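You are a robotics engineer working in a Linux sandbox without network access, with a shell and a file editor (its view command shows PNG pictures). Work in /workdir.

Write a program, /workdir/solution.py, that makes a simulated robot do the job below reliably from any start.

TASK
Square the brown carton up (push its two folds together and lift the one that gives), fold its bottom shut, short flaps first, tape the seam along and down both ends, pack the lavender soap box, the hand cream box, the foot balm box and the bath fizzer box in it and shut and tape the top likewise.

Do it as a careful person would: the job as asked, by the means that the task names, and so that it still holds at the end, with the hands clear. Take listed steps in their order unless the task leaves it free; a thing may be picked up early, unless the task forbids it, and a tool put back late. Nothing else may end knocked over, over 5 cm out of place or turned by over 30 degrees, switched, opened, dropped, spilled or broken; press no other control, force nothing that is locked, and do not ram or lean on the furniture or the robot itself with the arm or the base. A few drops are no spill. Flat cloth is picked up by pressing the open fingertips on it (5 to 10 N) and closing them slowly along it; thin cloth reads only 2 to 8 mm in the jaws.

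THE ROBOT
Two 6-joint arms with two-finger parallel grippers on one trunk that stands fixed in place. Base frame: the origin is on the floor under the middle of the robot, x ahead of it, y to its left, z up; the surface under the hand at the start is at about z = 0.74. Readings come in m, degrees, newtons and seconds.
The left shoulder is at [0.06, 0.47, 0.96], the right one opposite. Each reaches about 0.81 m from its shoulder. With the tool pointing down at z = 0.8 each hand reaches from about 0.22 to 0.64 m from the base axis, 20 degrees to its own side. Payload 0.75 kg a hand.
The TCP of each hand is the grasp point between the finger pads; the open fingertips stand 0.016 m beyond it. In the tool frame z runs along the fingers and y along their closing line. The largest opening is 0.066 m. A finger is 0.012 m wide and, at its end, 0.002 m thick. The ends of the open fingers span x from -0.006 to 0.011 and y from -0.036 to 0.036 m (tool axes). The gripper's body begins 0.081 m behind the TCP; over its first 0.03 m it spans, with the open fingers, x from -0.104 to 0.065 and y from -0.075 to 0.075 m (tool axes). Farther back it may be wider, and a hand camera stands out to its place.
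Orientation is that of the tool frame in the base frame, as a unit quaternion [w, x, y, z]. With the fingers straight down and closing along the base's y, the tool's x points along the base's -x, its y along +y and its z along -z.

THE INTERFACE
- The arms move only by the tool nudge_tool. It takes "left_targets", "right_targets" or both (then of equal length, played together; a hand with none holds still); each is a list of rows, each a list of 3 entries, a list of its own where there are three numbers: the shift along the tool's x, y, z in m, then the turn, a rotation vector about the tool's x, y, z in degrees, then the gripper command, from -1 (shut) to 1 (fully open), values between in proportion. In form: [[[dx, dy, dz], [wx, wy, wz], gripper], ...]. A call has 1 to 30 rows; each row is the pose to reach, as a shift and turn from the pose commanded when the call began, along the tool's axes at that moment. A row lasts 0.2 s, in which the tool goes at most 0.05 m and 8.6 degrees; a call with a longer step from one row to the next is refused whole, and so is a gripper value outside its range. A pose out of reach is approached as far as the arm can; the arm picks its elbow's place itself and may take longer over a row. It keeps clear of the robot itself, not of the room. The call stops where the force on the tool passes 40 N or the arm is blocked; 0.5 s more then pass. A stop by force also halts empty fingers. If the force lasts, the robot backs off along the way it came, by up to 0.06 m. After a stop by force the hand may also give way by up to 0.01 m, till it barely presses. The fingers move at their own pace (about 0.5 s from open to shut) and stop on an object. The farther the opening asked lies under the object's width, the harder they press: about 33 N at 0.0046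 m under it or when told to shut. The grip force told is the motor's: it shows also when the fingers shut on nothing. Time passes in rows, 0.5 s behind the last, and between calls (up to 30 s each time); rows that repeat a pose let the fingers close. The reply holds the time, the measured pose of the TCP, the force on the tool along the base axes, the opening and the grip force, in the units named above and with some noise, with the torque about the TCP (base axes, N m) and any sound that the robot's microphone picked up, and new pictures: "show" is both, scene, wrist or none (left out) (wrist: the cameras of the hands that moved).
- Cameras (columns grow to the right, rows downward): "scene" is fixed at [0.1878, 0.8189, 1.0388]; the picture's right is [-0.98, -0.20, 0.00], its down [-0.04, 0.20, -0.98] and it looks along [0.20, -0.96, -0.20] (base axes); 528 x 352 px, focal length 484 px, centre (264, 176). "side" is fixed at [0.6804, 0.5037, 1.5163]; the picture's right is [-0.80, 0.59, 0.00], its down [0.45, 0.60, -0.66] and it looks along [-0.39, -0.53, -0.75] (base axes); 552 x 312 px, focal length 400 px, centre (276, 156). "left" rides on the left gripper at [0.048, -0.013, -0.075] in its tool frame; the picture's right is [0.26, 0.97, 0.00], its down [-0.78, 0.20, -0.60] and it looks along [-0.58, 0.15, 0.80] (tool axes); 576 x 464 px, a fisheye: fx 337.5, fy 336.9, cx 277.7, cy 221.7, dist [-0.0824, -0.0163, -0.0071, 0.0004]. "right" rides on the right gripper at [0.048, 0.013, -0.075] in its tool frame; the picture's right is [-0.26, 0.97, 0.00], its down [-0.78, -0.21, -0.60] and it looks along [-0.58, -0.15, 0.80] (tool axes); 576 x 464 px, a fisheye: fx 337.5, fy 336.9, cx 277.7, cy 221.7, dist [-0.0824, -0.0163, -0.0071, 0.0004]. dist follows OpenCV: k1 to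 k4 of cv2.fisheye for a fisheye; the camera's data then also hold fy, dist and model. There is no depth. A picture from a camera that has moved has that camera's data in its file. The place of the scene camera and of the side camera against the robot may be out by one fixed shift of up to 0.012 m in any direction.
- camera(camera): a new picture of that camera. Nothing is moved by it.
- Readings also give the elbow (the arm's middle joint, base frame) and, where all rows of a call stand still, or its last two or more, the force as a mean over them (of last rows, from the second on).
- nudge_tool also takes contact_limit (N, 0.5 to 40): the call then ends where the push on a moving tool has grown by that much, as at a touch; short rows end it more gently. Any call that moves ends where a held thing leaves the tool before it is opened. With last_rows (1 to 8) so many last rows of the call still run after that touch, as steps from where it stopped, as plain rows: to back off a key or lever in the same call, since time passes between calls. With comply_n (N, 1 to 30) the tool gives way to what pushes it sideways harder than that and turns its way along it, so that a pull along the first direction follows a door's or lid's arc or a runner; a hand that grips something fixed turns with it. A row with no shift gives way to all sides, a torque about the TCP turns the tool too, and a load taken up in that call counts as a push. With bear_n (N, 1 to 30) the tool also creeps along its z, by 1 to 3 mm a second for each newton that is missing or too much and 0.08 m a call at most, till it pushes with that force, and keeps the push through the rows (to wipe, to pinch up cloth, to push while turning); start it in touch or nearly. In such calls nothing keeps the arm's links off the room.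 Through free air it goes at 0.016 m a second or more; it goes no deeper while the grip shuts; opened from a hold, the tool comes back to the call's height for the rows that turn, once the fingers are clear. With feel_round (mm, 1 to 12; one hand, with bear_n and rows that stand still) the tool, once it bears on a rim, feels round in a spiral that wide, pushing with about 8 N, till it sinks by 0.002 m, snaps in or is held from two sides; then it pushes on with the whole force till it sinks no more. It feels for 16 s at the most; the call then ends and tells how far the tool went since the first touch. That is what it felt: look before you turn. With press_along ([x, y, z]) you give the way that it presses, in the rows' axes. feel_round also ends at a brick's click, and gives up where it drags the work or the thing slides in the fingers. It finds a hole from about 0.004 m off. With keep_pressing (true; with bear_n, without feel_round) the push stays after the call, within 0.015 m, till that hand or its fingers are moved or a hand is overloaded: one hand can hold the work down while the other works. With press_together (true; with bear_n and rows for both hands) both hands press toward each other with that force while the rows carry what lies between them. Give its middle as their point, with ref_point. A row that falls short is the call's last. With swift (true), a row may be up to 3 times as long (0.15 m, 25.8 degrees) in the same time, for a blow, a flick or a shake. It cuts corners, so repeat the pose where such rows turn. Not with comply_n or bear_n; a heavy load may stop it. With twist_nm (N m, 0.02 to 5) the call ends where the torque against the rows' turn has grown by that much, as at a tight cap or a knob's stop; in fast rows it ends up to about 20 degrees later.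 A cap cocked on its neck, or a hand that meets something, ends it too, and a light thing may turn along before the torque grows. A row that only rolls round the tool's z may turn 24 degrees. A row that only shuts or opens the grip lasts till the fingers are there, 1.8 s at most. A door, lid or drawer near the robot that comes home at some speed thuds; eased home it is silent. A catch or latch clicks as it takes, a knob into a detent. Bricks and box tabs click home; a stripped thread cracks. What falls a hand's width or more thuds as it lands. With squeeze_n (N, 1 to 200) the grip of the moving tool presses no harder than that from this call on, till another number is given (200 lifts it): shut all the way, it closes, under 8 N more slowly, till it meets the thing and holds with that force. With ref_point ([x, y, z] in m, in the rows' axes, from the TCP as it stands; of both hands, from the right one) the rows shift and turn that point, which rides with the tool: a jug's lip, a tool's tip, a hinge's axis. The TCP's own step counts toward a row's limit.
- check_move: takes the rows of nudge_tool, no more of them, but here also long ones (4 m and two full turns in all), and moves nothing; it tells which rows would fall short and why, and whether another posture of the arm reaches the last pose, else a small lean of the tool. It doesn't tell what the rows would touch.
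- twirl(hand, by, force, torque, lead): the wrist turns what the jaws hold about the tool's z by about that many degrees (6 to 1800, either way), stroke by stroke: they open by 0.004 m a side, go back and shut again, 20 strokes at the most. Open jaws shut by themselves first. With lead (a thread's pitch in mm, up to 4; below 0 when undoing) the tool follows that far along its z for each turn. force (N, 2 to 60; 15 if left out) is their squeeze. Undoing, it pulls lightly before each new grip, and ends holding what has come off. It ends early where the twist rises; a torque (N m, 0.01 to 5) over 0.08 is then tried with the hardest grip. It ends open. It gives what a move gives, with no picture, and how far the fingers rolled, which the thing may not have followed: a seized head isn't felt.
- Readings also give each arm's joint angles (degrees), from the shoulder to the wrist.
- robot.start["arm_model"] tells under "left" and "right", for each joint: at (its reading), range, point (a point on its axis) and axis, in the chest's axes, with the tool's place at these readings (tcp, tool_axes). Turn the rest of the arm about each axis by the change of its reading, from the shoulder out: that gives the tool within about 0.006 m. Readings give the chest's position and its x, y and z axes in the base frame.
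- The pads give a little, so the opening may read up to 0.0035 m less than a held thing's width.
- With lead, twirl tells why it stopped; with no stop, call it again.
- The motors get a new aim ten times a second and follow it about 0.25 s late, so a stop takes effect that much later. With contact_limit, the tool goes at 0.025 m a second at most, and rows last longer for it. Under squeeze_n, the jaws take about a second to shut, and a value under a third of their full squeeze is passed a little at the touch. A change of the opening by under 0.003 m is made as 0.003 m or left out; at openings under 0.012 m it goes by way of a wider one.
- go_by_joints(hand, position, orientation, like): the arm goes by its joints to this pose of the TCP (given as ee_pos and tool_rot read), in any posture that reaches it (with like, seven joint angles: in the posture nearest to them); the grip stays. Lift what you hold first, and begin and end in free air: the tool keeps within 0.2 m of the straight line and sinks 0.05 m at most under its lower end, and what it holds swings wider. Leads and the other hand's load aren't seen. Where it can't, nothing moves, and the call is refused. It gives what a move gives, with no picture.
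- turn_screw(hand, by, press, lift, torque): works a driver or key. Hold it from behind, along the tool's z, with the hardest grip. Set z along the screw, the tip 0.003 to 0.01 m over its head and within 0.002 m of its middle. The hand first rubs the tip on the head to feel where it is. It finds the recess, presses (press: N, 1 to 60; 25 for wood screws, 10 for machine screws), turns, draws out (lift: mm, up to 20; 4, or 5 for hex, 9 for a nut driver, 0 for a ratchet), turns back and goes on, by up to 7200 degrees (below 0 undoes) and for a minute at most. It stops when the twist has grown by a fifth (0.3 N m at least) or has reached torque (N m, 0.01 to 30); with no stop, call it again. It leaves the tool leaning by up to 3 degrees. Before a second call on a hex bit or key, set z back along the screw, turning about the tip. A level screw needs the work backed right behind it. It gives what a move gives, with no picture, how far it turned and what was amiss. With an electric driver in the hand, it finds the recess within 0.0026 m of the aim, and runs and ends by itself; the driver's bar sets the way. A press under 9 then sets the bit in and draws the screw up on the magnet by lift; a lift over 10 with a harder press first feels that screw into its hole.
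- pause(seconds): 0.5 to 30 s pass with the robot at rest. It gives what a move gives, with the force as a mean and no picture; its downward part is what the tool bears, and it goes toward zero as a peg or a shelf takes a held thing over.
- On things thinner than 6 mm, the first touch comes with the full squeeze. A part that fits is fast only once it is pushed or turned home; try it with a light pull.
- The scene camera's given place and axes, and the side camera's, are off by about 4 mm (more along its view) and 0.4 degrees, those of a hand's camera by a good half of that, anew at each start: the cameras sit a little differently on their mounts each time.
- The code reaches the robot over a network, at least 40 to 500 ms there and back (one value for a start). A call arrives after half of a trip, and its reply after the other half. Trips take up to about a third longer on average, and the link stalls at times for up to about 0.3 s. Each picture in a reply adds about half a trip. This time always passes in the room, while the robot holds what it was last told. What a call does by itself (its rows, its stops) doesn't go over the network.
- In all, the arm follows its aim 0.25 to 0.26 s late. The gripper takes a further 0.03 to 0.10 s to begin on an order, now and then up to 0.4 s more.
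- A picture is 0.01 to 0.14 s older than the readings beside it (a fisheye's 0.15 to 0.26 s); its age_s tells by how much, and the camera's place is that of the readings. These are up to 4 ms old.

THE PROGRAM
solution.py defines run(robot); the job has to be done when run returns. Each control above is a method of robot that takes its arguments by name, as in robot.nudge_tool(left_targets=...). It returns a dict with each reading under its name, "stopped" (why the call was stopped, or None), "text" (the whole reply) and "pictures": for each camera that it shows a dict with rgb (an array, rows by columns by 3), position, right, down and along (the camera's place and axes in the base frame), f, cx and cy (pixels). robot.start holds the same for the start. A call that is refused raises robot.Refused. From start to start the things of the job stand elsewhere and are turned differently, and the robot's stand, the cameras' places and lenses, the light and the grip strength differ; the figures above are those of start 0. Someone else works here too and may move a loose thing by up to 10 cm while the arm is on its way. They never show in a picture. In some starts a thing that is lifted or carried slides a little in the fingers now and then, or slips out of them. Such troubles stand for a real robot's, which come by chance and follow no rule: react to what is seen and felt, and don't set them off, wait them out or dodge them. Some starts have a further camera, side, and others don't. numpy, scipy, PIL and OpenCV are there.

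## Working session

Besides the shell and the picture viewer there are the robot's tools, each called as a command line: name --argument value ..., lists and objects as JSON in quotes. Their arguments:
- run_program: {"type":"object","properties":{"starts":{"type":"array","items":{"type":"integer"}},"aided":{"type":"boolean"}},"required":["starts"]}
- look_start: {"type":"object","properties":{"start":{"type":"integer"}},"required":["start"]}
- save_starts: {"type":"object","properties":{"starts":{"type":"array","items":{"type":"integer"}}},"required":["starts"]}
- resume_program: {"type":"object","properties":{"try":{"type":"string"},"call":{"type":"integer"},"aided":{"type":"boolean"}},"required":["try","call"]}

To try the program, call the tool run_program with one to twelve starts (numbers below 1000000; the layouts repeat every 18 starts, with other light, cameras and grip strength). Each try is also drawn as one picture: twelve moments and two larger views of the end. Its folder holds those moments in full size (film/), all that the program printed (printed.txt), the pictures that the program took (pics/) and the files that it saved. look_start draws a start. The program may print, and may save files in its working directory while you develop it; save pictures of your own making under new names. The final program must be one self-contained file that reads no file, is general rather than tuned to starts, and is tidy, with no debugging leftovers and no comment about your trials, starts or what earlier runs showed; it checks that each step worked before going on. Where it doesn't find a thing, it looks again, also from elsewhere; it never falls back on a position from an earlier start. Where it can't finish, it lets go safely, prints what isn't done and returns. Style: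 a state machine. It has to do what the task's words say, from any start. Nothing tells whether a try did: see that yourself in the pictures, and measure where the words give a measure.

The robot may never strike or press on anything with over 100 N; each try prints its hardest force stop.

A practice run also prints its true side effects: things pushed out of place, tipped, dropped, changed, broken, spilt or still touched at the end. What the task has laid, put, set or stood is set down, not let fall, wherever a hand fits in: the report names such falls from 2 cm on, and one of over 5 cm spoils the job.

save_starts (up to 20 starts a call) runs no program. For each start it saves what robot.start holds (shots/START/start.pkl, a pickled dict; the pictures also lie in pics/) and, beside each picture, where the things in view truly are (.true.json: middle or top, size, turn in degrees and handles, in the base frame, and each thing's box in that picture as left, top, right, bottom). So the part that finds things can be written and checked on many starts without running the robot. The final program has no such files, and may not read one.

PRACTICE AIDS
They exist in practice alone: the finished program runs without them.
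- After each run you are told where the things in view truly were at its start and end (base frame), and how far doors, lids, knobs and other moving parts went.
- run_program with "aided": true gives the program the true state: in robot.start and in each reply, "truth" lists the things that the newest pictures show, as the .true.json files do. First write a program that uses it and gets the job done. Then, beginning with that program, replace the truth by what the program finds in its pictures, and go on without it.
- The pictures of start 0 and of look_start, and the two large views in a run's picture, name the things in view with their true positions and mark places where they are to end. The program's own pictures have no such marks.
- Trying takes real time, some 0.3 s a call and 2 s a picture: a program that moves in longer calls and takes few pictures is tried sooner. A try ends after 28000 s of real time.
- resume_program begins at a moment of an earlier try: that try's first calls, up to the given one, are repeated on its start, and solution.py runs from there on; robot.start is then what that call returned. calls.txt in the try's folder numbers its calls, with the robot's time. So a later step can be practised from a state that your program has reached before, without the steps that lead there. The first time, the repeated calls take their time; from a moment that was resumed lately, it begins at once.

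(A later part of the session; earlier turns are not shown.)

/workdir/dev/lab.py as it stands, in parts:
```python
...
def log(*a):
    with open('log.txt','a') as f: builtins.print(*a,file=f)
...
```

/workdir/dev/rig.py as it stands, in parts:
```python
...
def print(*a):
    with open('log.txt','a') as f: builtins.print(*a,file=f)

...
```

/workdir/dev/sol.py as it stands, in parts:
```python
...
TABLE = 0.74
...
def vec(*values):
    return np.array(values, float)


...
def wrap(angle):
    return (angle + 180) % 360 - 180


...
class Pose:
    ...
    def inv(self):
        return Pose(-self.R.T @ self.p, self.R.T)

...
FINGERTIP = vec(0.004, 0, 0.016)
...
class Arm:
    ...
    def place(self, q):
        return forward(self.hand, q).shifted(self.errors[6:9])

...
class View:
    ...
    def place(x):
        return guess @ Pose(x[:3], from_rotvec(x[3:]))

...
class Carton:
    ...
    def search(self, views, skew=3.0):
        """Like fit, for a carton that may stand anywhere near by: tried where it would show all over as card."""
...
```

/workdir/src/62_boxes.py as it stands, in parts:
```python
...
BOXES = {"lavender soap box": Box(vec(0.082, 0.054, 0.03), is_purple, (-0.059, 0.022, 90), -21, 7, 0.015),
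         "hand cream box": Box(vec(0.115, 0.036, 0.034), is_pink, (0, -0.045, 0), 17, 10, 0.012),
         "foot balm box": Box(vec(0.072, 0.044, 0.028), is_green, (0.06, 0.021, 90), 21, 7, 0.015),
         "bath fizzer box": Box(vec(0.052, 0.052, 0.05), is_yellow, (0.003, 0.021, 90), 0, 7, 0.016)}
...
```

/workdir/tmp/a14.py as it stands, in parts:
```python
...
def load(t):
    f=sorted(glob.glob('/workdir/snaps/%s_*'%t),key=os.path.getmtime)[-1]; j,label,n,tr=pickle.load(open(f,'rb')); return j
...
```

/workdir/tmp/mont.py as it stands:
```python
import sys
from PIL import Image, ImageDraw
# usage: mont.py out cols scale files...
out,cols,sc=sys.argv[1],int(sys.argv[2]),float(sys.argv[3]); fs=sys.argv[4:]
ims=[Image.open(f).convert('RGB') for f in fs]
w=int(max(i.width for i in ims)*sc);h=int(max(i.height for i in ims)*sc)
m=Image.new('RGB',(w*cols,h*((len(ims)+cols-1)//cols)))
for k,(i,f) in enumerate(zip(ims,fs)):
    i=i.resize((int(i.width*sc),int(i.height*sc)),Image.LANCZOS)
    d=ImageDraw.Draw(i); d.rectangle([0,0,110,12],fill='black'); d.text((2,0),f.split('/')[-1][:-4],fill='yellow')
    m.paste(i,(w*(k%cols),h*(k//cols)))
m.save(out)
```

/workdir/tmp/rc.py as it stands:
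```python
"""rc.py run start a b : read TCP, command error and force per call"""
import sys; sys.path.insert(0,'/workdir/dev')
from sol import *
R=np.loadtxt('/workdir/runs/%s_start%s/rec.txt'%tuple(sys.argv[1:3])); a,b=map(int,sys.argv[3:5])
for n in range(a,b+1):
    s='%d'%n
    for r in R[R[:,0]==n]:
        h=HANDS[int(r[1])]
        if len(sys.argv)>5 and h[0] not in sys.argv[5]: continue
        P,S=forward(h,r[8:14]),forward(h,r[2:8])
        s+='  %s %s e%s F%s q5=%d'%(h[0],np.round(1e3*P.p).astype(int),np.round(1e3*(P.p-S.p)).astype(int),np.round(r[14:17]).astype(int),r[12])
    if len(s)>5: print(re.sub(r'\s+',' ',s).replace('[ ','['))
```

```bash
cd /workdir && python3 tmp/mont.py /tmp/m.png 3 0.9 runs/098_start28/pics/260_scene.png runs/098_start28/pics/269_scene.png runs/098_start28/pics/270_side.png runs/098_start28/pics/261_side.png runs/098_start28/pics/256_left.png runs/098_start28/pics/259_right.png; grep -n "^#23[0-6]\|^ *! *23" runs/098_start28/log.txt | cut -c1-300; sed -n 1,20p runs/098_start28/log.txt | cut -c1-200; cat dev/lab.py | head -120
```

```text
79:   ! 233 stopped in row 3 (left hand): the force on the tool passed its limit at 43 N (the readings are from after the stop); the commanded pose is now the measured one
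81:#233 t=496.6  l e[ 0.7 -0.3 -1.8] 0.3° F[ 1.  -1.8  0.1] w0.0 r e[-1.9 -1.1 -3.6] 0.4° F[-2.4 -1.1  0.5] w65.8
>> survey
   cpu 2.2
SNAP calibrate call 16 t 16.5
>> calibrate
   cpu 11.9
   flat true [ 0.361 -0.142  0.74 ] -75.0 est-true [ 0. -3.  0.] 0.5
SNAP take_stock call 89 t 175.0
>> take stock
   match 0.63  True
   match 0.42  True
   match 0.44  True
   match 0.47  True
   cpu 10.0
   flat true [ 0.361 -0.142  0.74 ] -75.0 est-true [ 0. -3.  0.] 0.5
   tray true [0.454, 0.121, 0.746] 14.0 est-true [ 3.  2. -6.]
    bath fizzer box [0.519, 0.179, 0.769] 14.0 [ 3. -2.] -1
    foot balm box [0.533, 0.095, 0.758] 14.0 [-1. -1.] 1
    hand cream box [0.382, 0.149, 0.761] 14.0 [4. 3.] -2
    lavender soap box [0.398, 0.065, 0.759] 14.0 [0. 3.] -1
SNAP clear_tray call 91 t 186.5
"""dev harness: call counting, truth log, snapshots for resume_program"""
import pickle, builtins, os, time
import numpy as np
import sol
from sol import *
from PIL import Image
np.set_printoptions(precision=3,suppress=True,linewidth=170)
def log(*a):
    with open('log.txt','a') as f: builtins.print(*a,file=f)
def say(*a):
    import sys,traceback
    log('>>',*a); e=sys.exc_info()[1]
    if e is not None and not isinstance(e,Trouble): log('BUG',traceback.format_exc())
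class Tap:
    def __init__(s,robot):
        s._r=robot; s.start=robot.start; s.Refused=robot.Refused; s.n=0; s.truth={}; s.fresh=set(); s.last=robot.start; s.verbose=True
        s.take(robot.start)
    def take(s,r):
        if r.get('pictures') and 'truth' in r:
            s.truth.update({t['name']:t for t in r['truth']}); s.fresh={t['name'] for t in r['truth']}
        if 'right_ee_pos' in r: s.last=r
    def __getattr__(s,name):
        f=getattr(s._r,name)
        def g(**kw):
            s.n+=1
            try: r=f(**kw)
            except s.Refused as e:
                log('   REFUSED',s.n,name,e); raise
            s.take(r)
            if name!='camera' and getattr(s,'job',None) and not r.get('stopped'):
                with open('rec.txt','a') as f_:
                    for h,a in s.job.arms.items():
                        old=a.reply; a.reply=r; qr=a.read_joints(); a.reply=old; qs=inverse(h,a.sent,qr)
                        if qs is not None: builtins.print(s.n,int(h=='right'),*np.round(np.r_[qs,qr,r[h+'_ft_force'],r[h+'_ft_torque'],a.drift,a.trim,a.q-a.errors[:6],name=='pause'],3),file=f_)
            if name!='camera':
                extra=[l for l in r['text'].split('\n') if l.strip() and not l.startswith(('time','left_','right_','chest','left joints allow','right joints allow','stops so far'))]
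                if extra and s.verbose: log('   !',s.n,' | '.join(extra)[:330])
            return r
        return g
def key(r): return '/workdir/snaps/%.1f_%s.pkl'%(r['time'],'_'.join('%.3f'%x for x in list(r['right_ee_pos'])+list(r['left_ee_pos'])))
def nearest(r):
    import glob
    me=np.r_[r['time']*.002,r['right_ee_pos'],r['left_ee_pos']]
    def d(f):
        v=np.array([float(x) for x in os.path.basename(f)[:-4].split('_')]); v[0]*=.002
        return round(np.abs(v-me).max()/.0015),-os.path.getmtime(f)
    f=min(glob.glob('/workdir/snaps/*.pkl'),key=d); assert d(f)[0]<3,(f,d(f)); return f
def snap(job,label):
    tap=job.robot; job.wait(0.5); job.robot=None
    for a in job.arms.values(): a.reply={k:v for k,v in a.reply.items() if k not in('pictures','truth')}
    pickle.dump((job,label,tap.n,tap.truth),open(key(tap.last),'wb')); job.robot=tap
    log('SNAP',label,'call',tap.n,'t',tap.last['time'])
def begin(robot):
    tap=Tap(robot); sol.print=say
    if robot.start.get('time',0)>0:
        job,label,tap.n,tr=pickle.load(open(nearest(robot.start),'rb')); tap.truth={**tr,**tap.truth}; job.robot=tap
        for a in job.arms.values(): a.reply=robot.start
        for k,v in dict(heard='',gun_home=None,failures=Counter(),to_do=[SQUARING]*(label in('survey','calibrate','take_stock','clear_tray','align_flat','sight_flat','open_flat','straighten','stand_up'))+[BOTTOM]*(job.carton is None or job.carton.depth==ON_FLAPS and label!='turn_over')+list(job.boxes or [])+[TOP,TIDYING]).items(): job.__dict__.setdefault(k,v)
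        for a in job.arms.values(): a.__dict__.setdefault('source',(job.gun_home or job.gun)@GUN_GRASP if job.gun else None)
        for a in job.arms.values(): a.__dict__.setdefault('unsure',False)
        pass
        if label=='pack': label='pick_box'
        if job.gun_home is None: job.gun_home=job.gun
        log('resumed',label,tap.n); tap.job=job; return job,label
    tap.job=Job(tap); return tap.job,None
def st(job,tag=''):
    log('#%d t=%.1f %s'%(job.robot.n,job.robot.last['time'],tag),*['%s e%s %.1f° F%s w%.1f'%(h[0],np.round((a.pose.p-a.target.p)*1e3,1),a.pose.gap(a.target)[1],np.round(a.force,1),a.width*1e3) for h,a in job.arms.items()])
def pic(job,cam,name=None):
    p=job.robot.camera(camera=cam)['pictures'][cam]
    Image.fromarray(p['rgb']).save('v_%03d_%s.png'%(job.robot.n,name or cam)); return p
def carton(job,cams=('side',),tag=''):
    fr=set(); tap=job.robot
    for c in cams: pic(job,c,c+('_'+tag if tag else '')); fr|=tap.fresh
    t=tap.truth; c=t.get('brown carton',{})
    log('   carton#%d'%tap.n,tag,'' if 'brown carton' in fr else 'STALE',c.get('centre'),c.get('yaw'),c.get('tilt'),' '.join('%s=%d'%(''.join(w[0] for w in n.split()[2:]),t[n]['now']) for n in sorted(fr) if 'now' in t[n]))
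def keep(view,name):
    Image.fromarray(view.rgb).save('v_%s.png'%name); pickle.dump(view,open('v_%s.pkl'%name,'wb'))
def true_flat(job):
    i=job.robot.truth['brown carton inside']
    return on_table(*i['top'][:2],i['yaw'])@Pose((0,.045,0))
def steps(job,state,until=None):
    """run the state machine with a snapshot before each state"""
    first=True
    while state is not None and state!=until:
        if not first: snap(job,state)
        first=False; t0=time.process_time()
        state=job.step(state); log('   cpu %.1f'%(time.process_time()-t0))
    if state is not None: snap(job,state)
    return state
def truth_things(job,off=(-.003,-.008,0)):
    t=job.robot.truth; job.things={}
    for a in job.arms.values():
        if not hasattr(a,'load'): a.load=np.zeros((0,3))
    for n,x in t.items():
        if 'size' in x and 'centre' in x and 'brown' not in n:
            fr=Pose(np.array(x['centre'])+off,rot_z(x['yaw'])); h=np.array(x['size'])/2
            if 'leaflet' in n:
                job.things[n]=[Block(fr@Pose((0,-h[1],-h[2]),rot_x(-32)),(-h[0],0,0),(h[0],.2,.32))]
            else: job.things[n]=[Block(fr,-h,h)]
def truth_box(job,off=(-.003,-.008,0),cams=('scene','side'),expect=None):
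    """pose of the squared carton from the truth"""
    if expect is not None and type(job.robot._r).__name__=='Fake': return expect
    seen={}
    for c in cams:
        job.robot.camera(camera=c); seen.update({n:job.robot.truth[n] for n in job.robot.fresh})
    P={n[13:] or 'front wall':np.array(x['centre'])+off for n,x in seen.items() if n.startswith('brown') and 'centre' in x}
    M={'front wall':(0,.0717,0),'back wall':(0,-.0717,0),'left wall':(-.1017,0,0),'right wall':(.1017,0,0)}
    A=[M[n] for n in M if n in P]; B=[P[n] for n in M if n in P]
    for w in ('front','back','left','right'):
        for e,sg in (('top',1),('bottom',-1)):
            n='brown carton %s %s flap'%(w,e)
            if n in seen and 'pivot' in seen[n]:
                m=np.array(M[w+' wall']); A.append(m*(.07/.0717 if w in('front','back') else .1/.1017)+(0,0,sg*(.0505 if w in('front','back') else .047))); B.append(np.array(seen[n]['pivot'])+off)
    A,B=np.array(A),np.array(B); R=Rotation.align_vectors(B-B.mean(0),A-A.mean(0))[0].as_matrix(); box=Pose(B.mean(0)-R@A.mean(0),R)
    log('   box#%d'%job.robot.n,box.p,'yaw %.1f'%box.yaw,'up',box.R[2],'rms %.1f'%(1e3*np.std(box@A-B)),' '.join('%s=%d'%(''.join(w[0] for w in n.split()[2:]),x['now']) for n,x in sorted(seen.items()) if 'now' in x))
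    return box
```

View /tmp/m.png

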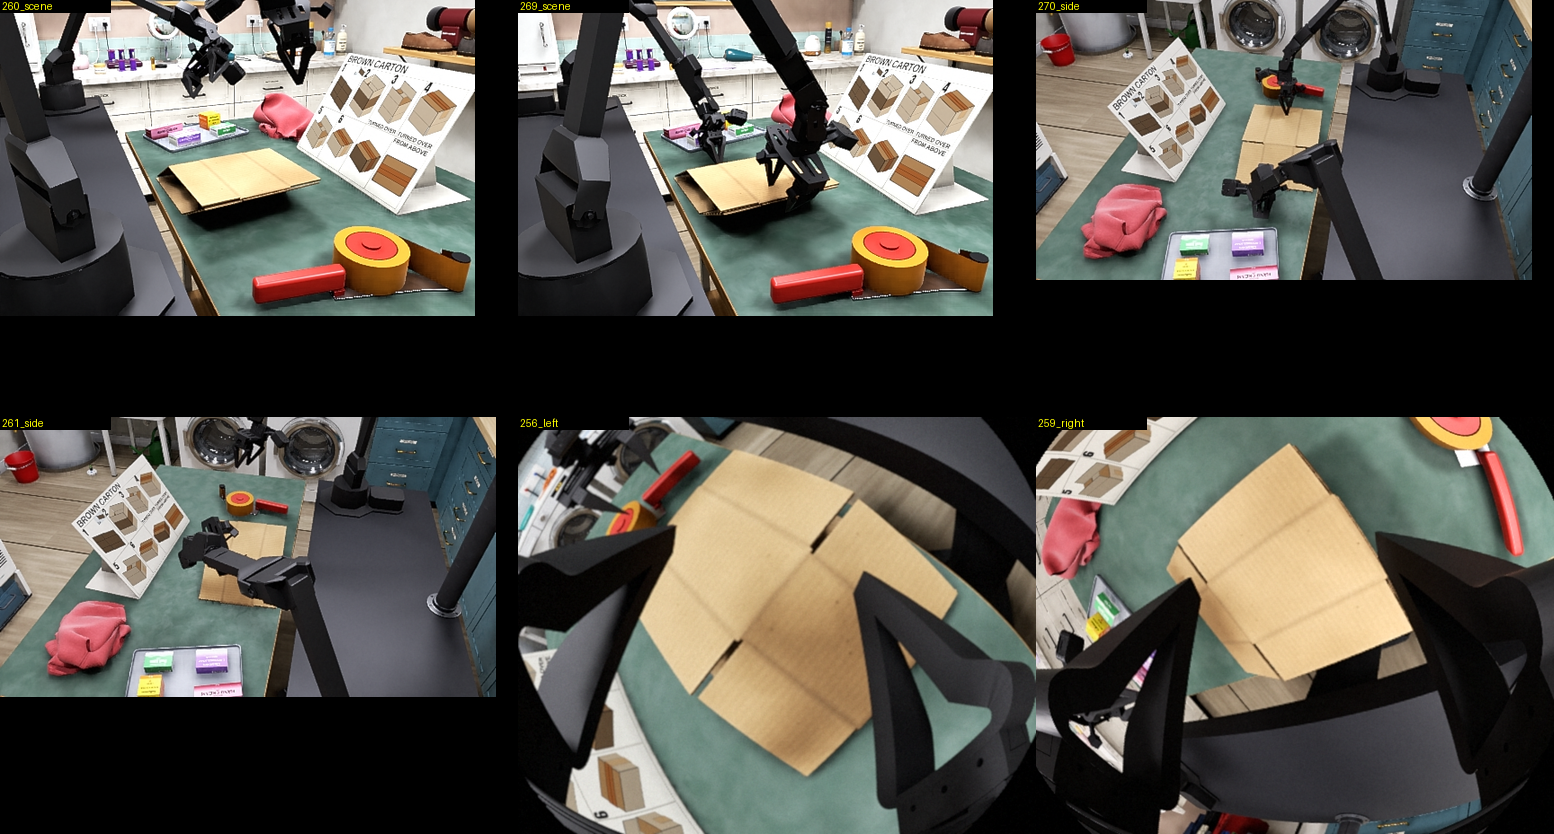

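```bash
cd /workdir && cat tmp/a14.py; cat > tmp/a30.py <<'E'
import sys,glob,re,pickle; sys.path.insert(0,'/workdir/dev')
from lab import *
for d in sorted(glob.glob('/workdir/runs/09[3-8]_start*')):
    try: L=open(d+'/log.txt').read()
    except: continue
    m=re.search(r'SNAP open_flat call (\d+) t ([\d.]+)',L); m2=re.search(r'SNAP straighten call (\d+) t ([\d.]+)',L)
    if not m or not m2: continue
    R=np.loadtxt(d+'/rec.txt')
    fs=sorted(glob.glob('/workdir/snaps/%.1f_*.pkl'%float(m2.group(2))),key=os.path.getmtime)
    if not fs: continue
    J=pickle.load(open(fs[-1],'rb'))[0]; a=J.left
    out=[]
    for n in range(int(m.group(1)),int(m2.group(1))+12):
        for r in R[(R[:,0]==n)&(R[:,1]==0)]:
            z=(a.place(r[8:14]+a.errors[:6])@vec(0.004,-0.002,0.016))[2]-TABLE
            if z<0.014: out.append('%d:%.0f/%.0f,%.0f'%(n,1e3*z,r[16],np.hypot(*r[14:16])))
    print(d[-11:],' '.join(out))
E
python3 tmp/a30.py
```

```text
import sys,glob,pickle; sys.dont_write_bytecode=True; sys.path.insert(0,'/workdir/dev')
import lab; from lab import *
def load(t):
    f=sorted(glob.glob('/workdir/snaps/%s_*'%t),key=os.path.getmtime)[-1]; j,label,n,tr=pickle.load(open(f,'rb')); return j
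if __name__=='__main__':
  for t in ('262.1','395.8'):
    j=load(t); print('flat',j.flat.p,j.flat.yaw,'ease',j.squaring_ease(j.flat))
    places = [moved(SQUARING_PLACE, x, y, yaw) for x in np.arange(-0.09, 0.12, 0.015) for y in np.arange(-0.135, 0.1, 0.015) for yaw in (0, -10, 10, -20, 20)]
    t0=time.time(); goal = easiest(by_distance(places, SQUARING_PLACE), j.squaring_ease); print('goal',goal.p,goal.yaw,j.squaring_ease(goal),time.time()-t0)
    way = slide_way(j.flat, goal, lambda place: j.clearance(place @ block_points(*FLAT_BLOCK), "carton"))
    way=[j.flat]+way
    axes = {hand: [aim(SIDE[hand] * heading, tilt, roll) for tilt in (25, 12, 35) for heading in (70, 40, 90) for roll in (180, 90, -90)] for hand in HANDS}
    def ease(hand, path):
        pressed = min(STAND.distance(pose.shifted(0, 0, -0.025) @ HAND_BODY) for pose in path)
        return pressed > 0 and min(pressed / 0.015, j.ease([(hand, hand_points(SHUT), path)], 'carton'))
    for hand,pts in (('left',[(-.03,0),(-.05,0),(-.07,0),(-.03,-.04),(-.07,-.04),(-.07,.04)]),('right',[(.17,0),(.2,0)])):
        for p in pts: print(hand,p,j.flat@(*p,0),np.round(max(ease(hand,dragging(way,(*p,FLAT_TOP),R)) for R in axes[hand]),2))
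096_start17 166:5/19,17 167:5/8,14 168:5/9,11 169:5/8,8 170:5/10,2 186:7/3,4 187:5/12,13 188:5/6,17 189:5/8,12
096_start18 162:3/12,11 163:3/6,14 164:3/11,17 165:3/5,9 166:3/8,2 182:6/3,5 183:3/11,11 184:3/6,16 185:3/6,14
096_start22 158:3/15,12 159:4/9,14 160:4/10,13 161:3/9,11 162:4/10,2 178:5/3,4 179:4/9,9 180:4/4,14 181:4/6,11
096_start30 151:3/13,13 152:3/6,14 153:3/7,13 154:3/12,12 155:3/9,2 171:6/3,5 172:3/14,17 173:3/2,9 174:3/2,7
098_start21 162:3/12,8 163:4/7,12 164:4/8,13 165:4/7,10 166:4/9,2 182:5/3,5 183:4/12,15 184:4/4,13 185:4/8,13
098_start26 206:5/6,5 207:5/4,14 208:5/7,15 209:5/5,12 210:5/7,3 226:10/3,5 227:5/8,11 228:5/2,13 229:5/3,9
098_start28 207:13/3,4 212:2/16,11 213:2/16,18 214:2/11,9 215:2/9,6 216:2/12,4 232:2/14,13 237:4/0,1
098_start29 160:1/11,6 161:2/6,13 162:2/10,11 163:2/6,8 164:2/11,1 180:5/2,4 181:2/9,10 182:2/5,13 183:2/5,11
098_start31 157:4/13,13 158:4/7,14 159:4/9,14 160:4/8,11 161:4/10,2 177:7/3,5 178:4/10,10 179:4/4,14 180:4/4,10
098_start34 148:3/9,8 149:3/5,14 150:3/8,17 151:2/5,14 152:3/7,2 168:6/4,5 169:3/10,13 170:3/3,14 171:3/3,11
```

```bash
cd /workdir && cat src/70_bench.py
```

```text
# ----------------------------------------------------------- the workbench

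PARKED = {"left": Pose((0.30, 0.42, 1.06), aim(0)), "right": Pose((0.30, -0.45, 1.06), aim(0))}
LOW_THINGS = Block(Pose(), (-1, -2, 0), (2, 2, TABLE + 0.06))


class Workbench(Rig):
    """The arms with what is known of the things on the table, and the ways to find, reach and shift these."""

    def __init__(self, robot):
        super().__init__(robot)
        self.table, self.flat, self.carton, self.tray, self.gun = LOW_THINGS, None, None, None, None
        self.boxes, self.views, self.sightings = {}, [], []

    # Keeping clear.

    def obstacles(self, *without):
        """All that is not in a hand. Until the small things have been found, one layer stands for them."""
        if self.gun is None:
            return [STAND, self.table, LOW_THINGS]
        things = {name: [Block(place, *box_block(BOXES[name]))] for name, place in self.boxes.items()}
        things["tray"] = [Block(self.tray, *TRAY_BLOCK)]
        things["tape gun"] = [Block(self.gun, *part) for part in GUN_PARTS]
        things["carton"] = self.carton.blocks() if self.carton else [Block(self.flat, *FLAT_BLOCK)]
        without += (self.left.holds, self.right.holds)
        return [STAND, self.table] + [block for name, blocks in things.items() if name not in without for block in blocks]

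    def clearance(self, points, *without):
        return min(block.distance(points) for block in self.obstacles(*without))

    def ease(self, plan, *without, besides=()):
        """How comfortably a plan can be carried out: 1 is ample, 0 is not at all."""
        tracks = []
        for hand, _, poses in plan:
            tracks.append(best_track(self.arms[hand], poses))
            if tracks[-1] is None:
                return 0.0
        blocks, least = self.obstacles(*without) + list(besides), min(1.0, *map(comfort, tracks))
        for (hand, points, _), track in zip(plan, tracks):
            for q in track:
                least = min(least, Space(self.arms[hand], blocks, points).room(q) / 0.015)
                if least <= 0:
                    return 0.0
        return least

    def space(self, hand):
        arm = self.arms[hand]
        return Space(arm, [TABLE_TOP] + self.obstacles(), np.vstack([hand_points(arm.opening), arm.load]), self.arms[OTHER[hand]])

    def travel(self, hand, goal, alone=True):
        """Bring an arm round all obstacles into a posture. Where it works alone, an idle other arm makes way if it has to."""
        other, stopped = self.arms[OTHER[hand]], None
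        for _ in range(3):
            self.anchor(hand)
            space = self.space(hand)
            route = space.route(goal)
            idle = alone and not other.holds and other.target.gap(PARKED[other.hand])[0] > 0.02
            if idle and (stopped or not route or space.crowded(goal)):
                self.go(other.hand, [PARKED[other.hand]], alone=False)
                route = self.space(hand).route(goal)
            expect(route, f"the {hand} hand finds no way to {np.round(self.arms[hand].place(goal).p, 3)}")
            stopped = self.swing(hand, route)
            if stopped != FELL_SHORT:
                break
        expect(not stopped, f"the {hand} hand was stopped on its way: {stopped}")

    def go(self, hand, poses, opening=None, alone=True):
        """Bring a hand to the first of these poses, in a posture that reaches the others too."""
        track = best_track(self.arms[hand], poses, -0.5)
        expect(track, f"the {hand} hand cannot reach {np.round(poses[0].p, 3)}")
        if opening is not None and opening != self.arms[hand].opening:
            self.grip(hand, opening, 2)
        self.travel(hand, track[0], alone)

    def take_up(self, plan, openings):
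        """Bring the hands to where a plan begins, in the other order if the first bars the way."""
        starts = [(hand, poses, opening) for (hand, _, poses), opening in zip(plan, openings)]
        self.go(*starts[0])
        for second in starts[1:]:
            try:
                self.go(*second, alone=False)
            except Trouble:
                self.park(starts[0][0])
                self.go(*second)
                self.go(*starts[0], alone=False)

    def park(self, hand):
        self.go(hand, [PARKED[hand]])

    def rise(self, *hands, height=0.06):
        """Stop pressing and go straight up."""
        self.move(**{hand: [self.arms[hand].pose, self.arms[hand].pose.shifted(0, 0, height)] for hand in hands}, speed=0.08)

    def work(self, touch, frame, *stages, **options):
        """Take both hands through some stages of a piece of work."""
        stopped = self.lead(*both(touch, frame, *stages), **options)
        if stopped and "left the tool" in stopped:
            stopped = self.lead(*both(touch, frame, stages[-1]), **options)
        expect(not stopped or "left the tool" in stopped, f"the hands were stopped: {stopped}")

    # Finding things.

    def inspect(self, hand, points, count=1):
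        """Pictures of some points from different sides, taken with little travel."""
        arm, views = self.arms[hand], []
        if arm.opening != OPEN:
            self.grip(hand, OPEN, 2)
        postures = viewing_postures(self.space(hand), points, (0.26, 0.39), 30, 0.75)
        while postures and len(views) < count:
            self.travel(hand, min(postures, key=lambda q: np.abs(q - arm.q).max()))
            views.append(self.look(hand))
            postures = [q for q in postures if np.linalg.norm(arm.place(q).p - arm.target.p) > 0.1]
        return views

    def sight(self, hand, name, count):
        """Look at the flat carton or the tray from several postures. Returns how many of the looks told its place."""
        shape, sight = {"flat": (flat_edges()[0][::6], sight_flat), "tray": (TRAY_SHAPE, sight_tray)}[name]
        place, found = getattr(self, name), 0
        self.grip(hand, OPEN, 1)
        space = self.space(hand)
        for q in telling_tour(space, viewing_postures(space, place @ shape, (0.21, 0.35), 70), count + 4):
            self.travel(hand, q)
            view = self.look(hand)
            self.views.append(view)
            camera = sight(view, place)
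            if camera is not None:
                self.sightings.append(Sighting(hand, view.joints, view.mount, camera, name))
                found += 1
            if found == count:
                break
        self.park(hand)
        return found

    def forget(self, name):
        """The flat carton or the tray no longer lies where it was sighted."""
        self.sightings = [s._replace(place=f"{name} until {len(self.sightings)}") if s.place == name else s
                          for s in self.sightings]

    def learn(self):
        """Work out the arms' errors, and where the flat carton and the tray lie, from all sightings so far."""
        self.sightings, (errors, places, _) = explain(self.sightings)
        for hand, arm in self.arms.items():
            arm.q = arm.q + errors[hand][:6] - arm.errors[:6]
            arm.errors = errors[hand]
        for view in self.views:
            view.pose = true_camera(view.hand, view.joints, view.mount, errors[view.hand])
        self.flat, self.tray = places.get("flat", self.flat), places.get("tray", self.tray)

    def find_tray(self, views):
        guess = max((spot_tray(view, self.tray.p, 0.3) for view in views), key=lambda found: found[1])[0]
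        guess = moved(guess, 0, 0, 180 * (abs(wrap(guess.yaw - self.tray.yaw)) > 90))
        x, share, _ = fit_outline(views, is_not_mat, lambda x: [moved(guess, *x) @ TRAY_SHAPE], vec(0.02, 0.02, 6), crisp=False)
        expect(share > 0.4, "the tray does not show")
        self.shift_tray(moved(guess, *x))

    def shift_tray(self, place):
        self.boxes = {name: place @ self.tray.inv() @ box for name, box in self.boxes.items()}
        self.tray = place

    def find_boxes(self, views, names):
        """Find these boxes on the tray or round it, with more pictures if need be."""
        for name in reversed(names):
            expected, others = self.boxes.get(name), {other: place for other, place in self.boxes.items() if other != name}
            for reach in (0.17, 0.17, 0.3, 0.4):
                views = views or self.inspect("left", self.tray @ TRAY_SHAPE, 3)
                place, score = find_box(views, BOXES[name], self.tray.p, reach, self.table, others, expected)
                if is_sure(place, score, expected, 0.015):
                    break
                expected, others, views = place, {}, []
            else:
                raise Trouble(f"the {name} does not show")
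            self.boxes[name] = place

    def find_tray_and_boxes(self):
        views = self.inspect("left", self.tray @ TRAY_SHAPE, 3)
        self.find_tray(views)
        self.find_boxes(views, [name for name in BOXES if name in self.boxes])

    def find_gun(self, views):
        """Find the tape gun in these pictures or in new ones."""
        for _ in range(3):
            place, share = max(map(spot_gun, views), key=lambda found: found[1], default=(None, 0))
            if share > 0.4:
                self.gun = fit_gun(views, place)[0]
                return
            views = self.inspect("right", (self.gun or on_table(0.44, -0.52, 0)) @ np.vstack(GUN_SHAPE), 2)
        raise Trouble("the tape gun does not show")

    def find_carton(self, skew=3.0, guesses=()):
        """Measure the opened carton with two pictures, from the hands that are free."""
        hands = [hand for hand in HANDS if not self.arms[hand].holds]
        for enough in (0.55, 0.45, 0.38):
            views = [view for hand in hands for view in self.inspect(hand, self.carton.points(), 2 // len(hands))]
            expect(views, "there is no view of the carton")
            carton, share, _ = max((guess.search(views, skew) for guess in (self.carton, *guesses)), key=lambda fit: fit[1])
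            if share > enough:
                self.carton = carton
                return
        raise Trouble("the carton does not stand as it should")

    # Shifting things.

    def put_back(self, hand):
        """Set what a hand holds down where it belongs."""
        arm = self.arms[hand]
        self.go(hand, [arm.source.shifted(0, 0, 0.17), arm.source])
        self.move(**{hand: arm.source.shifted(0, 0, 0.05)}, speed=0.05)
        self.lead(**{hand: arm.source}, speed=0.025, hold=1, contact_limit=15)
        self.grip(hand, min(arm.width + 0.028, OPEN), 3, squeeze_n=200)
        arm.holds, arm.load = None, NO_LOAD
        self.rise(hand, height=0.1)

    def slide(self, way, grips, force, *without):
        """Press on a thing and take it along a way. grips: for each hand, points on the thing and tool axes to choose from.

        Returns False, with nothing moved, if a hand cannot follow the way."""
        def ease(hand, path):
            pressed = min(STAND.distance(pose.shifted(0, 0, -0.025) @ HAND_BODY) for pose in path)
            return pressed > 0 and min(pressed / 0.015, self.ease([(hand, hand_points(SHUT), path)], *without))

        paths = {hand: easiest((dragging(way, point, R) for point, R in choices), lambda path: ease(hand, path))
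                 for hand, choices in grips.items()}
        if not all(paths.values()):
            return False
        self.take_up([(hand, None, path) for hand, path in paths.items()], (SHUT, SHUT))
        self.move(**{hand: path[1] for hand, path in paths.items()}, speed=0.06)
        self.settle(*paths)
        presses = dict.fromkeys(paths, 6.0)
        for _ in range(3):
            self.move(**{hand: path[2].amended(press=presses[hand]) for hand, path in paths.items()}, speed=0.025, hold=2)
            lacks = {hand: self.arms[hand].lack(force) for hand in paths}
            presses = {hand: np.clip(presses[hand] + lacks[hand], -4, 16) for hand in paths}
            if max(map(abs, lacks.values())) < 2.5:
                break
        paths = {hand: [touch.amended(press=presses[hand]) for touch in path[2:]] for hand, path in paths.items()}
        self.move(**paths, speed=0.06, turn=20, hold=1)
        leads = {hand: np.zeros(3) for hand in paths}
        for _ in range(3):
            misses = {hand: self.arms[hand].miss(path[-1]) * (1, 1, 0) for hand, path in paths.items()}
            if max(map(np.linalg.norm, misses.values())) < 0.008:
                break
            leads = {hand: np.clip(leads[hand] - misses[hand], -0.03, 0.03) for hand in paths}
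            if self.lead(**{hand: path[-1].amended(leads[hand]) for hand, path in paths.items()}, speed=0.04, hold=1):
                break
        self.rise(*paths, height=0.07)
        return True

    def slide_tray(self, goal):
        """Slide the tray, with what is on it, by a fingertip near its middle."""
        own = ("tray", *self.boxes)
        way = slide_way(self.tray, goal, lambda place: self.clearance(place @ block_points(*TRAY_BLOCK), *own))
        expect(way, "there is no way to slide the tray")
        boxes = [Block(place, *box_block(BOXES[name])) for name, place in self.boxes.items()]
        spots = sorted(product(np.arange(-0.07, 0.071, 0.005), np.arange(-0.04, 0.041, 0.005), [TRAY_FLOOR]), key=np.linalg.norm)
        spots = [spot for spot in spots if self.table.depth([self.tray @ spot, goal @ spot]) > 0.025]
        fingers = hand_points(SHUT)
        for hand, gap in product(HANDS, (0.008, 0.004)):
            axes = [aim(heading, 8, roll) for heading in (SIDE[hand] * 45, SIDE[hand] * 90, 0) for roll in (90, -90, 180)]
            grips = ((spot, R) for spot in spots for R in axes
                     if all(box.distance(placed(FINGERTIP, R, self.tray @ spot) @ fingers) > gap for box in boxes))
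            if self.slide(way, {hand: islice(grips, 60)}, 11, *own):
                return self.shift_tray(goal)
        raise Trouble("neither hand can slide the tray")

    def pinch(self, hands, flaps, rims, bend=0):
        """Take the carton by a flap, lead it through some rims and let go. Returns False if no hand can."""
        plan = easiest(pinching_plans(self.carton, hands, flaps, rims, bend), lambda plan: self.ease(plan, "carton"))
        if not plan:
            return False
        hand, _, path = plan[0]
        arm = self.arms[hand]
        self.park(OTHER[hand])
        self.go(hand, path, OPEN)
        self.settle(hand, within=0.003)
        self.move(**{hand: path[1]}, speed=0.05)
        self.settle(hand, within=0.003)
        self.grip(hand, SHUT)
        expect(arm.width > 0.0005, "the fingers missed the flap")
        self.move(**{hand: path[2:-1]}, speed=0.07, turn=22, hold=1)
        self.grip(hand, OPEN, 3)
        self.move(**{hand: arm.target @ Pose((0, 0, -0.036))}, speed=0.06)
        self.carton = self.carton.at(standing(rims[-1], self.carton.depth))
        return True

    def squeeze(self, rims):
        """Take the carton between the hands, lead it through some rims and let go. Returns False if they cannot."""
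        plan = carrying_plan(self.carton, rims)
        if min(self.carton.angles[::2]) < -20 or not self.ease(plan, "carton"):
            return False
        self.take_up(plan, (SHUT, OPEN))
        self.settle(*HANDS)
        for part, speed in ((slice(1, 3), 0.03), (slice(3, -1), 0.06), (slice(-1, None), 0.05)):
            self.move(*[poses[part] for _, _, poses in plan], speed=speed, turn=20, hold=1)
        self.carton = self.carton.at(rims[-1])
        return True

    def carton_room(self, rim):
        """How well the carton would stand there: 1 is well on the table and clear of everything."""
        carton = self.carton.at(rim)
        return min((self.table.depth([rim.p]) - 0.04) / 0.015, self.clearance(carton.points(), "carton") / 0.015)

    def carry_carton(self, goal):
        """Take the carton to a place, or as far toward it as one grip reaches. Returns False if it cannot be taken."""
        carton, loaded = self.carton, len(self.boxes) < len(BOXES)
        way = slide_way(carton.rim, goal, lambda rim: self.clearance(carton.at(rim).points(), "carton"))
        upright = [k for k in range(4) if abs(carton.angles[k]) < 30]
        for count in (10, 8, 6, 4, 2) if way else ():
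            lifted = [rim.shifted(0, 0, 0.002 if loaded else 0.008) for rim in [carton.rim] + way[:count]]
            if self.pinch(HANDS, upright, [carton.rim] + lifted + [way[count - 1].shifted(0, 0, -0.001)]):
                return True
        return bool(way) and max(self.carton.angles) > 45 and any(self.squeeze([carton.rim] + way[:count]) for count in (10, 6, 3))

    def place_carton(self, ease, best, turns=range(-20, 21, 5)):
        """Unless ease(carton) is good where it stands, bring the carton to the nearest place to the best one where it is."""
        def worth(rim):
            value = ease(self.carton.at(rim))
            return value > 0 and min(value, self.carton_room(rim))

        self.carton = self.carton.facing(best.yaw)
        if worth(self.carton.rim) > 0.6:
            return
        places = [moved(best, x, y, yaw) for x in np.arange(-0.09, 0.1, 0.01) for y in np.arange(-0.1, 0.1, 0.0125) for yaw in turns]
        goal = easiest((standing(place, self.carton.depth) for place in by_distance(places, best)), worth)
        expect(goal, "there is no place on the table for the next step")
        for _ in range(4):
            if worth(self.carton.rim) > 0.8 * worth(goal) or not self.carry_carton(goal):
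                break
            self.find_carton()
            self.carton = self.carton.facing(best.yaw)
            if worth(self.carton.rim) > 0.3 * worth(goal):
                break
        expect(worth(self.carton.rim) > 0, "the carton could not be brought to its place")
```

```bash
cd /workdir && python3 tmp/rc.py 098 28 91 100 l; grep -n "def easiest" -A14 src/*.py | cut -d- -f3- ; grep -n "^BOXES" -A4 src/62_boxes.py; grep -n "def hand_points" -B2 -A14 src/25_space.py; cat > tmp/a31.py <<'E'
import sys; sys.path.insert(0,'/workdir/tmp')
from a14 import *
j=load('186.5')
print(j.tray.p,j.tray.yaw)
for n,p in j.boxes.items(): print(n,np.round(j.tray.inv()@p.p,3),round(wrap(p.yaw-j.tray.yaw)),BOXES[n])
R=np.loadtxt('/workdir/runs/098_start28/rec.txt'); a=j.left
for r in R[(R[:,0]>91)&(R[:,0]<100)&(R[:,1]==0)]:
    P=a.place(r[8:14]+a.errors[:6]); T=a.place(r[32:38]+a.errors[:6]) ; print(int(r[0]),np.round(1e3*(j.tray.inv()@(P@FINGERTIP))),np.round(1e3*(j.tray.inv()@(T@FINGERTIP))),np.round(j.tray.R.T@P.R[:,1],2))
E
python3 tmp/a31.py
```

```text
91 l [302 421 1061] e[1 0 -2] F[1 -1 -1] q5=89
92 l [302 421 1061] e[1 0 -2] F[0 0 -1] q5=89
93 l [446 153 823] e[145 -268 -240] F[-4 3 1] q5=53
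94 l [453 151 775] e[4 -2 -46] F[1 2 11] q5=46
95 l [453 151 774] e[8 -3 12] F[2 1 16] q5=46
96 l [453 152 773] e[13 -5 20] F[2 1 20] q5=46
97 l [453 152 773] e[19 -8 27] F[4 0 24] q5=46
98 l [452 153 773] e[23 -9 33] F[3 0 28] q5=46
src/25_space.py:149:def easiest(options, ease):
    """The first option with an ease of 1 or more, else the one with the most; None if none is over 0."""
    best, most = None, 0
    for option in options:
        value = ease(option)
        if value >= 1:
            return option
        if value > most:
            best, most = option, value
    return best


def slide_way(start, goal, room):
    """Places through which a thing can be slid from start to goal with room all round; None if there are none."""
    least = min(0.012, room(start) - 0.004, room(goal) - 0.004)
24:BOXES = {"lavender soap box": Box(vec(0.082, 0.054, 0.03), is_purple, (-0.059, 0.022, 90), -21, 7, 0.015),
25-         "hand cream box": Box(vec(0.115, 0.036, 0.034), is_pink, (0, -0.045, 0), 17, 10, 0.012),
26-         "foot balm box": Box(vec(0.072, 0.044, 0.028), is_green, (0.06, 0.021, 90), 21, 7, 0.015),
27-         "bath fizzer box": Box(vec(0.052, 0.052, 0.05), is_yellow, (0.003, 0.021, 90), 0, 7, 0.016)}
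28-
41-
42-
43:def hand_points(opening):
44-    """Points on a hand with its fingers this far apart, in the tool frame."""
45-    finger = [(x, side * (opening / 2 + y), z)
46-              for t in np.linspace(0, 1, 4) for x in (-0.002 - 0.023 * t, 0.010 + 0.022 * t)
47-              for y in (0, 0.002 + 0.022 * t) for z in [0.016 - 0.066 * t] for side in (-1, 1)]
48-    return np.vstack([finger, HAND_BODY])
49-
50-
51-def limb_points(arm, q):
52-    """Points on the middle line of the upper arm and the forearm."""
53-    elbow, wrist, _ = links(arm.hand, q)
54-    t = np.linspace(0, 1, 8)[:, None]
55-    return np.vstack([SHOULDER[arm.hand] + t[3:] * (elbow - SHOULDER[arm.hand]), elbow + t * (wrist - elbow)])
56-
57-
[0.457 0.123 0.74 ] 12.882153853493248
bath fizzer box [0.075 0.038 0.004] -90 Box(size=array([0.052, 0.052, 0.05 ]), tint=<function is_yellow at 0x7f300076e160>, seat=(0.003, 0.021, 90), lean=0, rake=7, depth=0.016)
foot balm box [ 0.067 -0.045  0.004] 2 Box(size=array([0.072, 0.044, 0.028]), tint=<function is_green at 0x7f300076e0c0>, seat=(0.06, 0.021, 90), lean=21, rake=7, depth=0.015)
hand cream box [-0.063  0.044  0.004] -1 Box(size=array([0.115, 0.036, 0.034]), tint=<function is_pink at 0x7f300076df80>, seat=(0, -0.045, 0), lean=17, rake=10, depth=0.012)
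lavender soap box [-0.07  -0.041  0.004] 0 Box(size=array([0.082, 0.054, 0.03 ]), tint=<function is_purple at 0x7f300076e020>, seat=(-0.059, 0.022, 90), lean=-21, rake=7, depth=0.015)
92 [-83. 321. 305.] [-85. 321. 304.] [ 0.16  0.98 -0.08]
93 [ 3. 31. 70.] [ 5. 32. 69.] [ 0.53 -0.84  0.14]
94 [10. 27. 23.] [ 5. 32. 12.] [ 0.53 -0.83  0.17]
95 [11. 27. 21.] [ 5. 32. 12.] [ 0.53 -0.83  0.17]
96 [11. 28. 21.] [ 5. 32. 12.] [ 0.53 -0.83  0.16]
97 [10. 29. 20.] [ 5. 32. 12.] [ 0.53 -0.83  0.16]
98 [10. 29. 20.] [ 5. 32. 12.] [ 0.53 -0.83  0.16]
```

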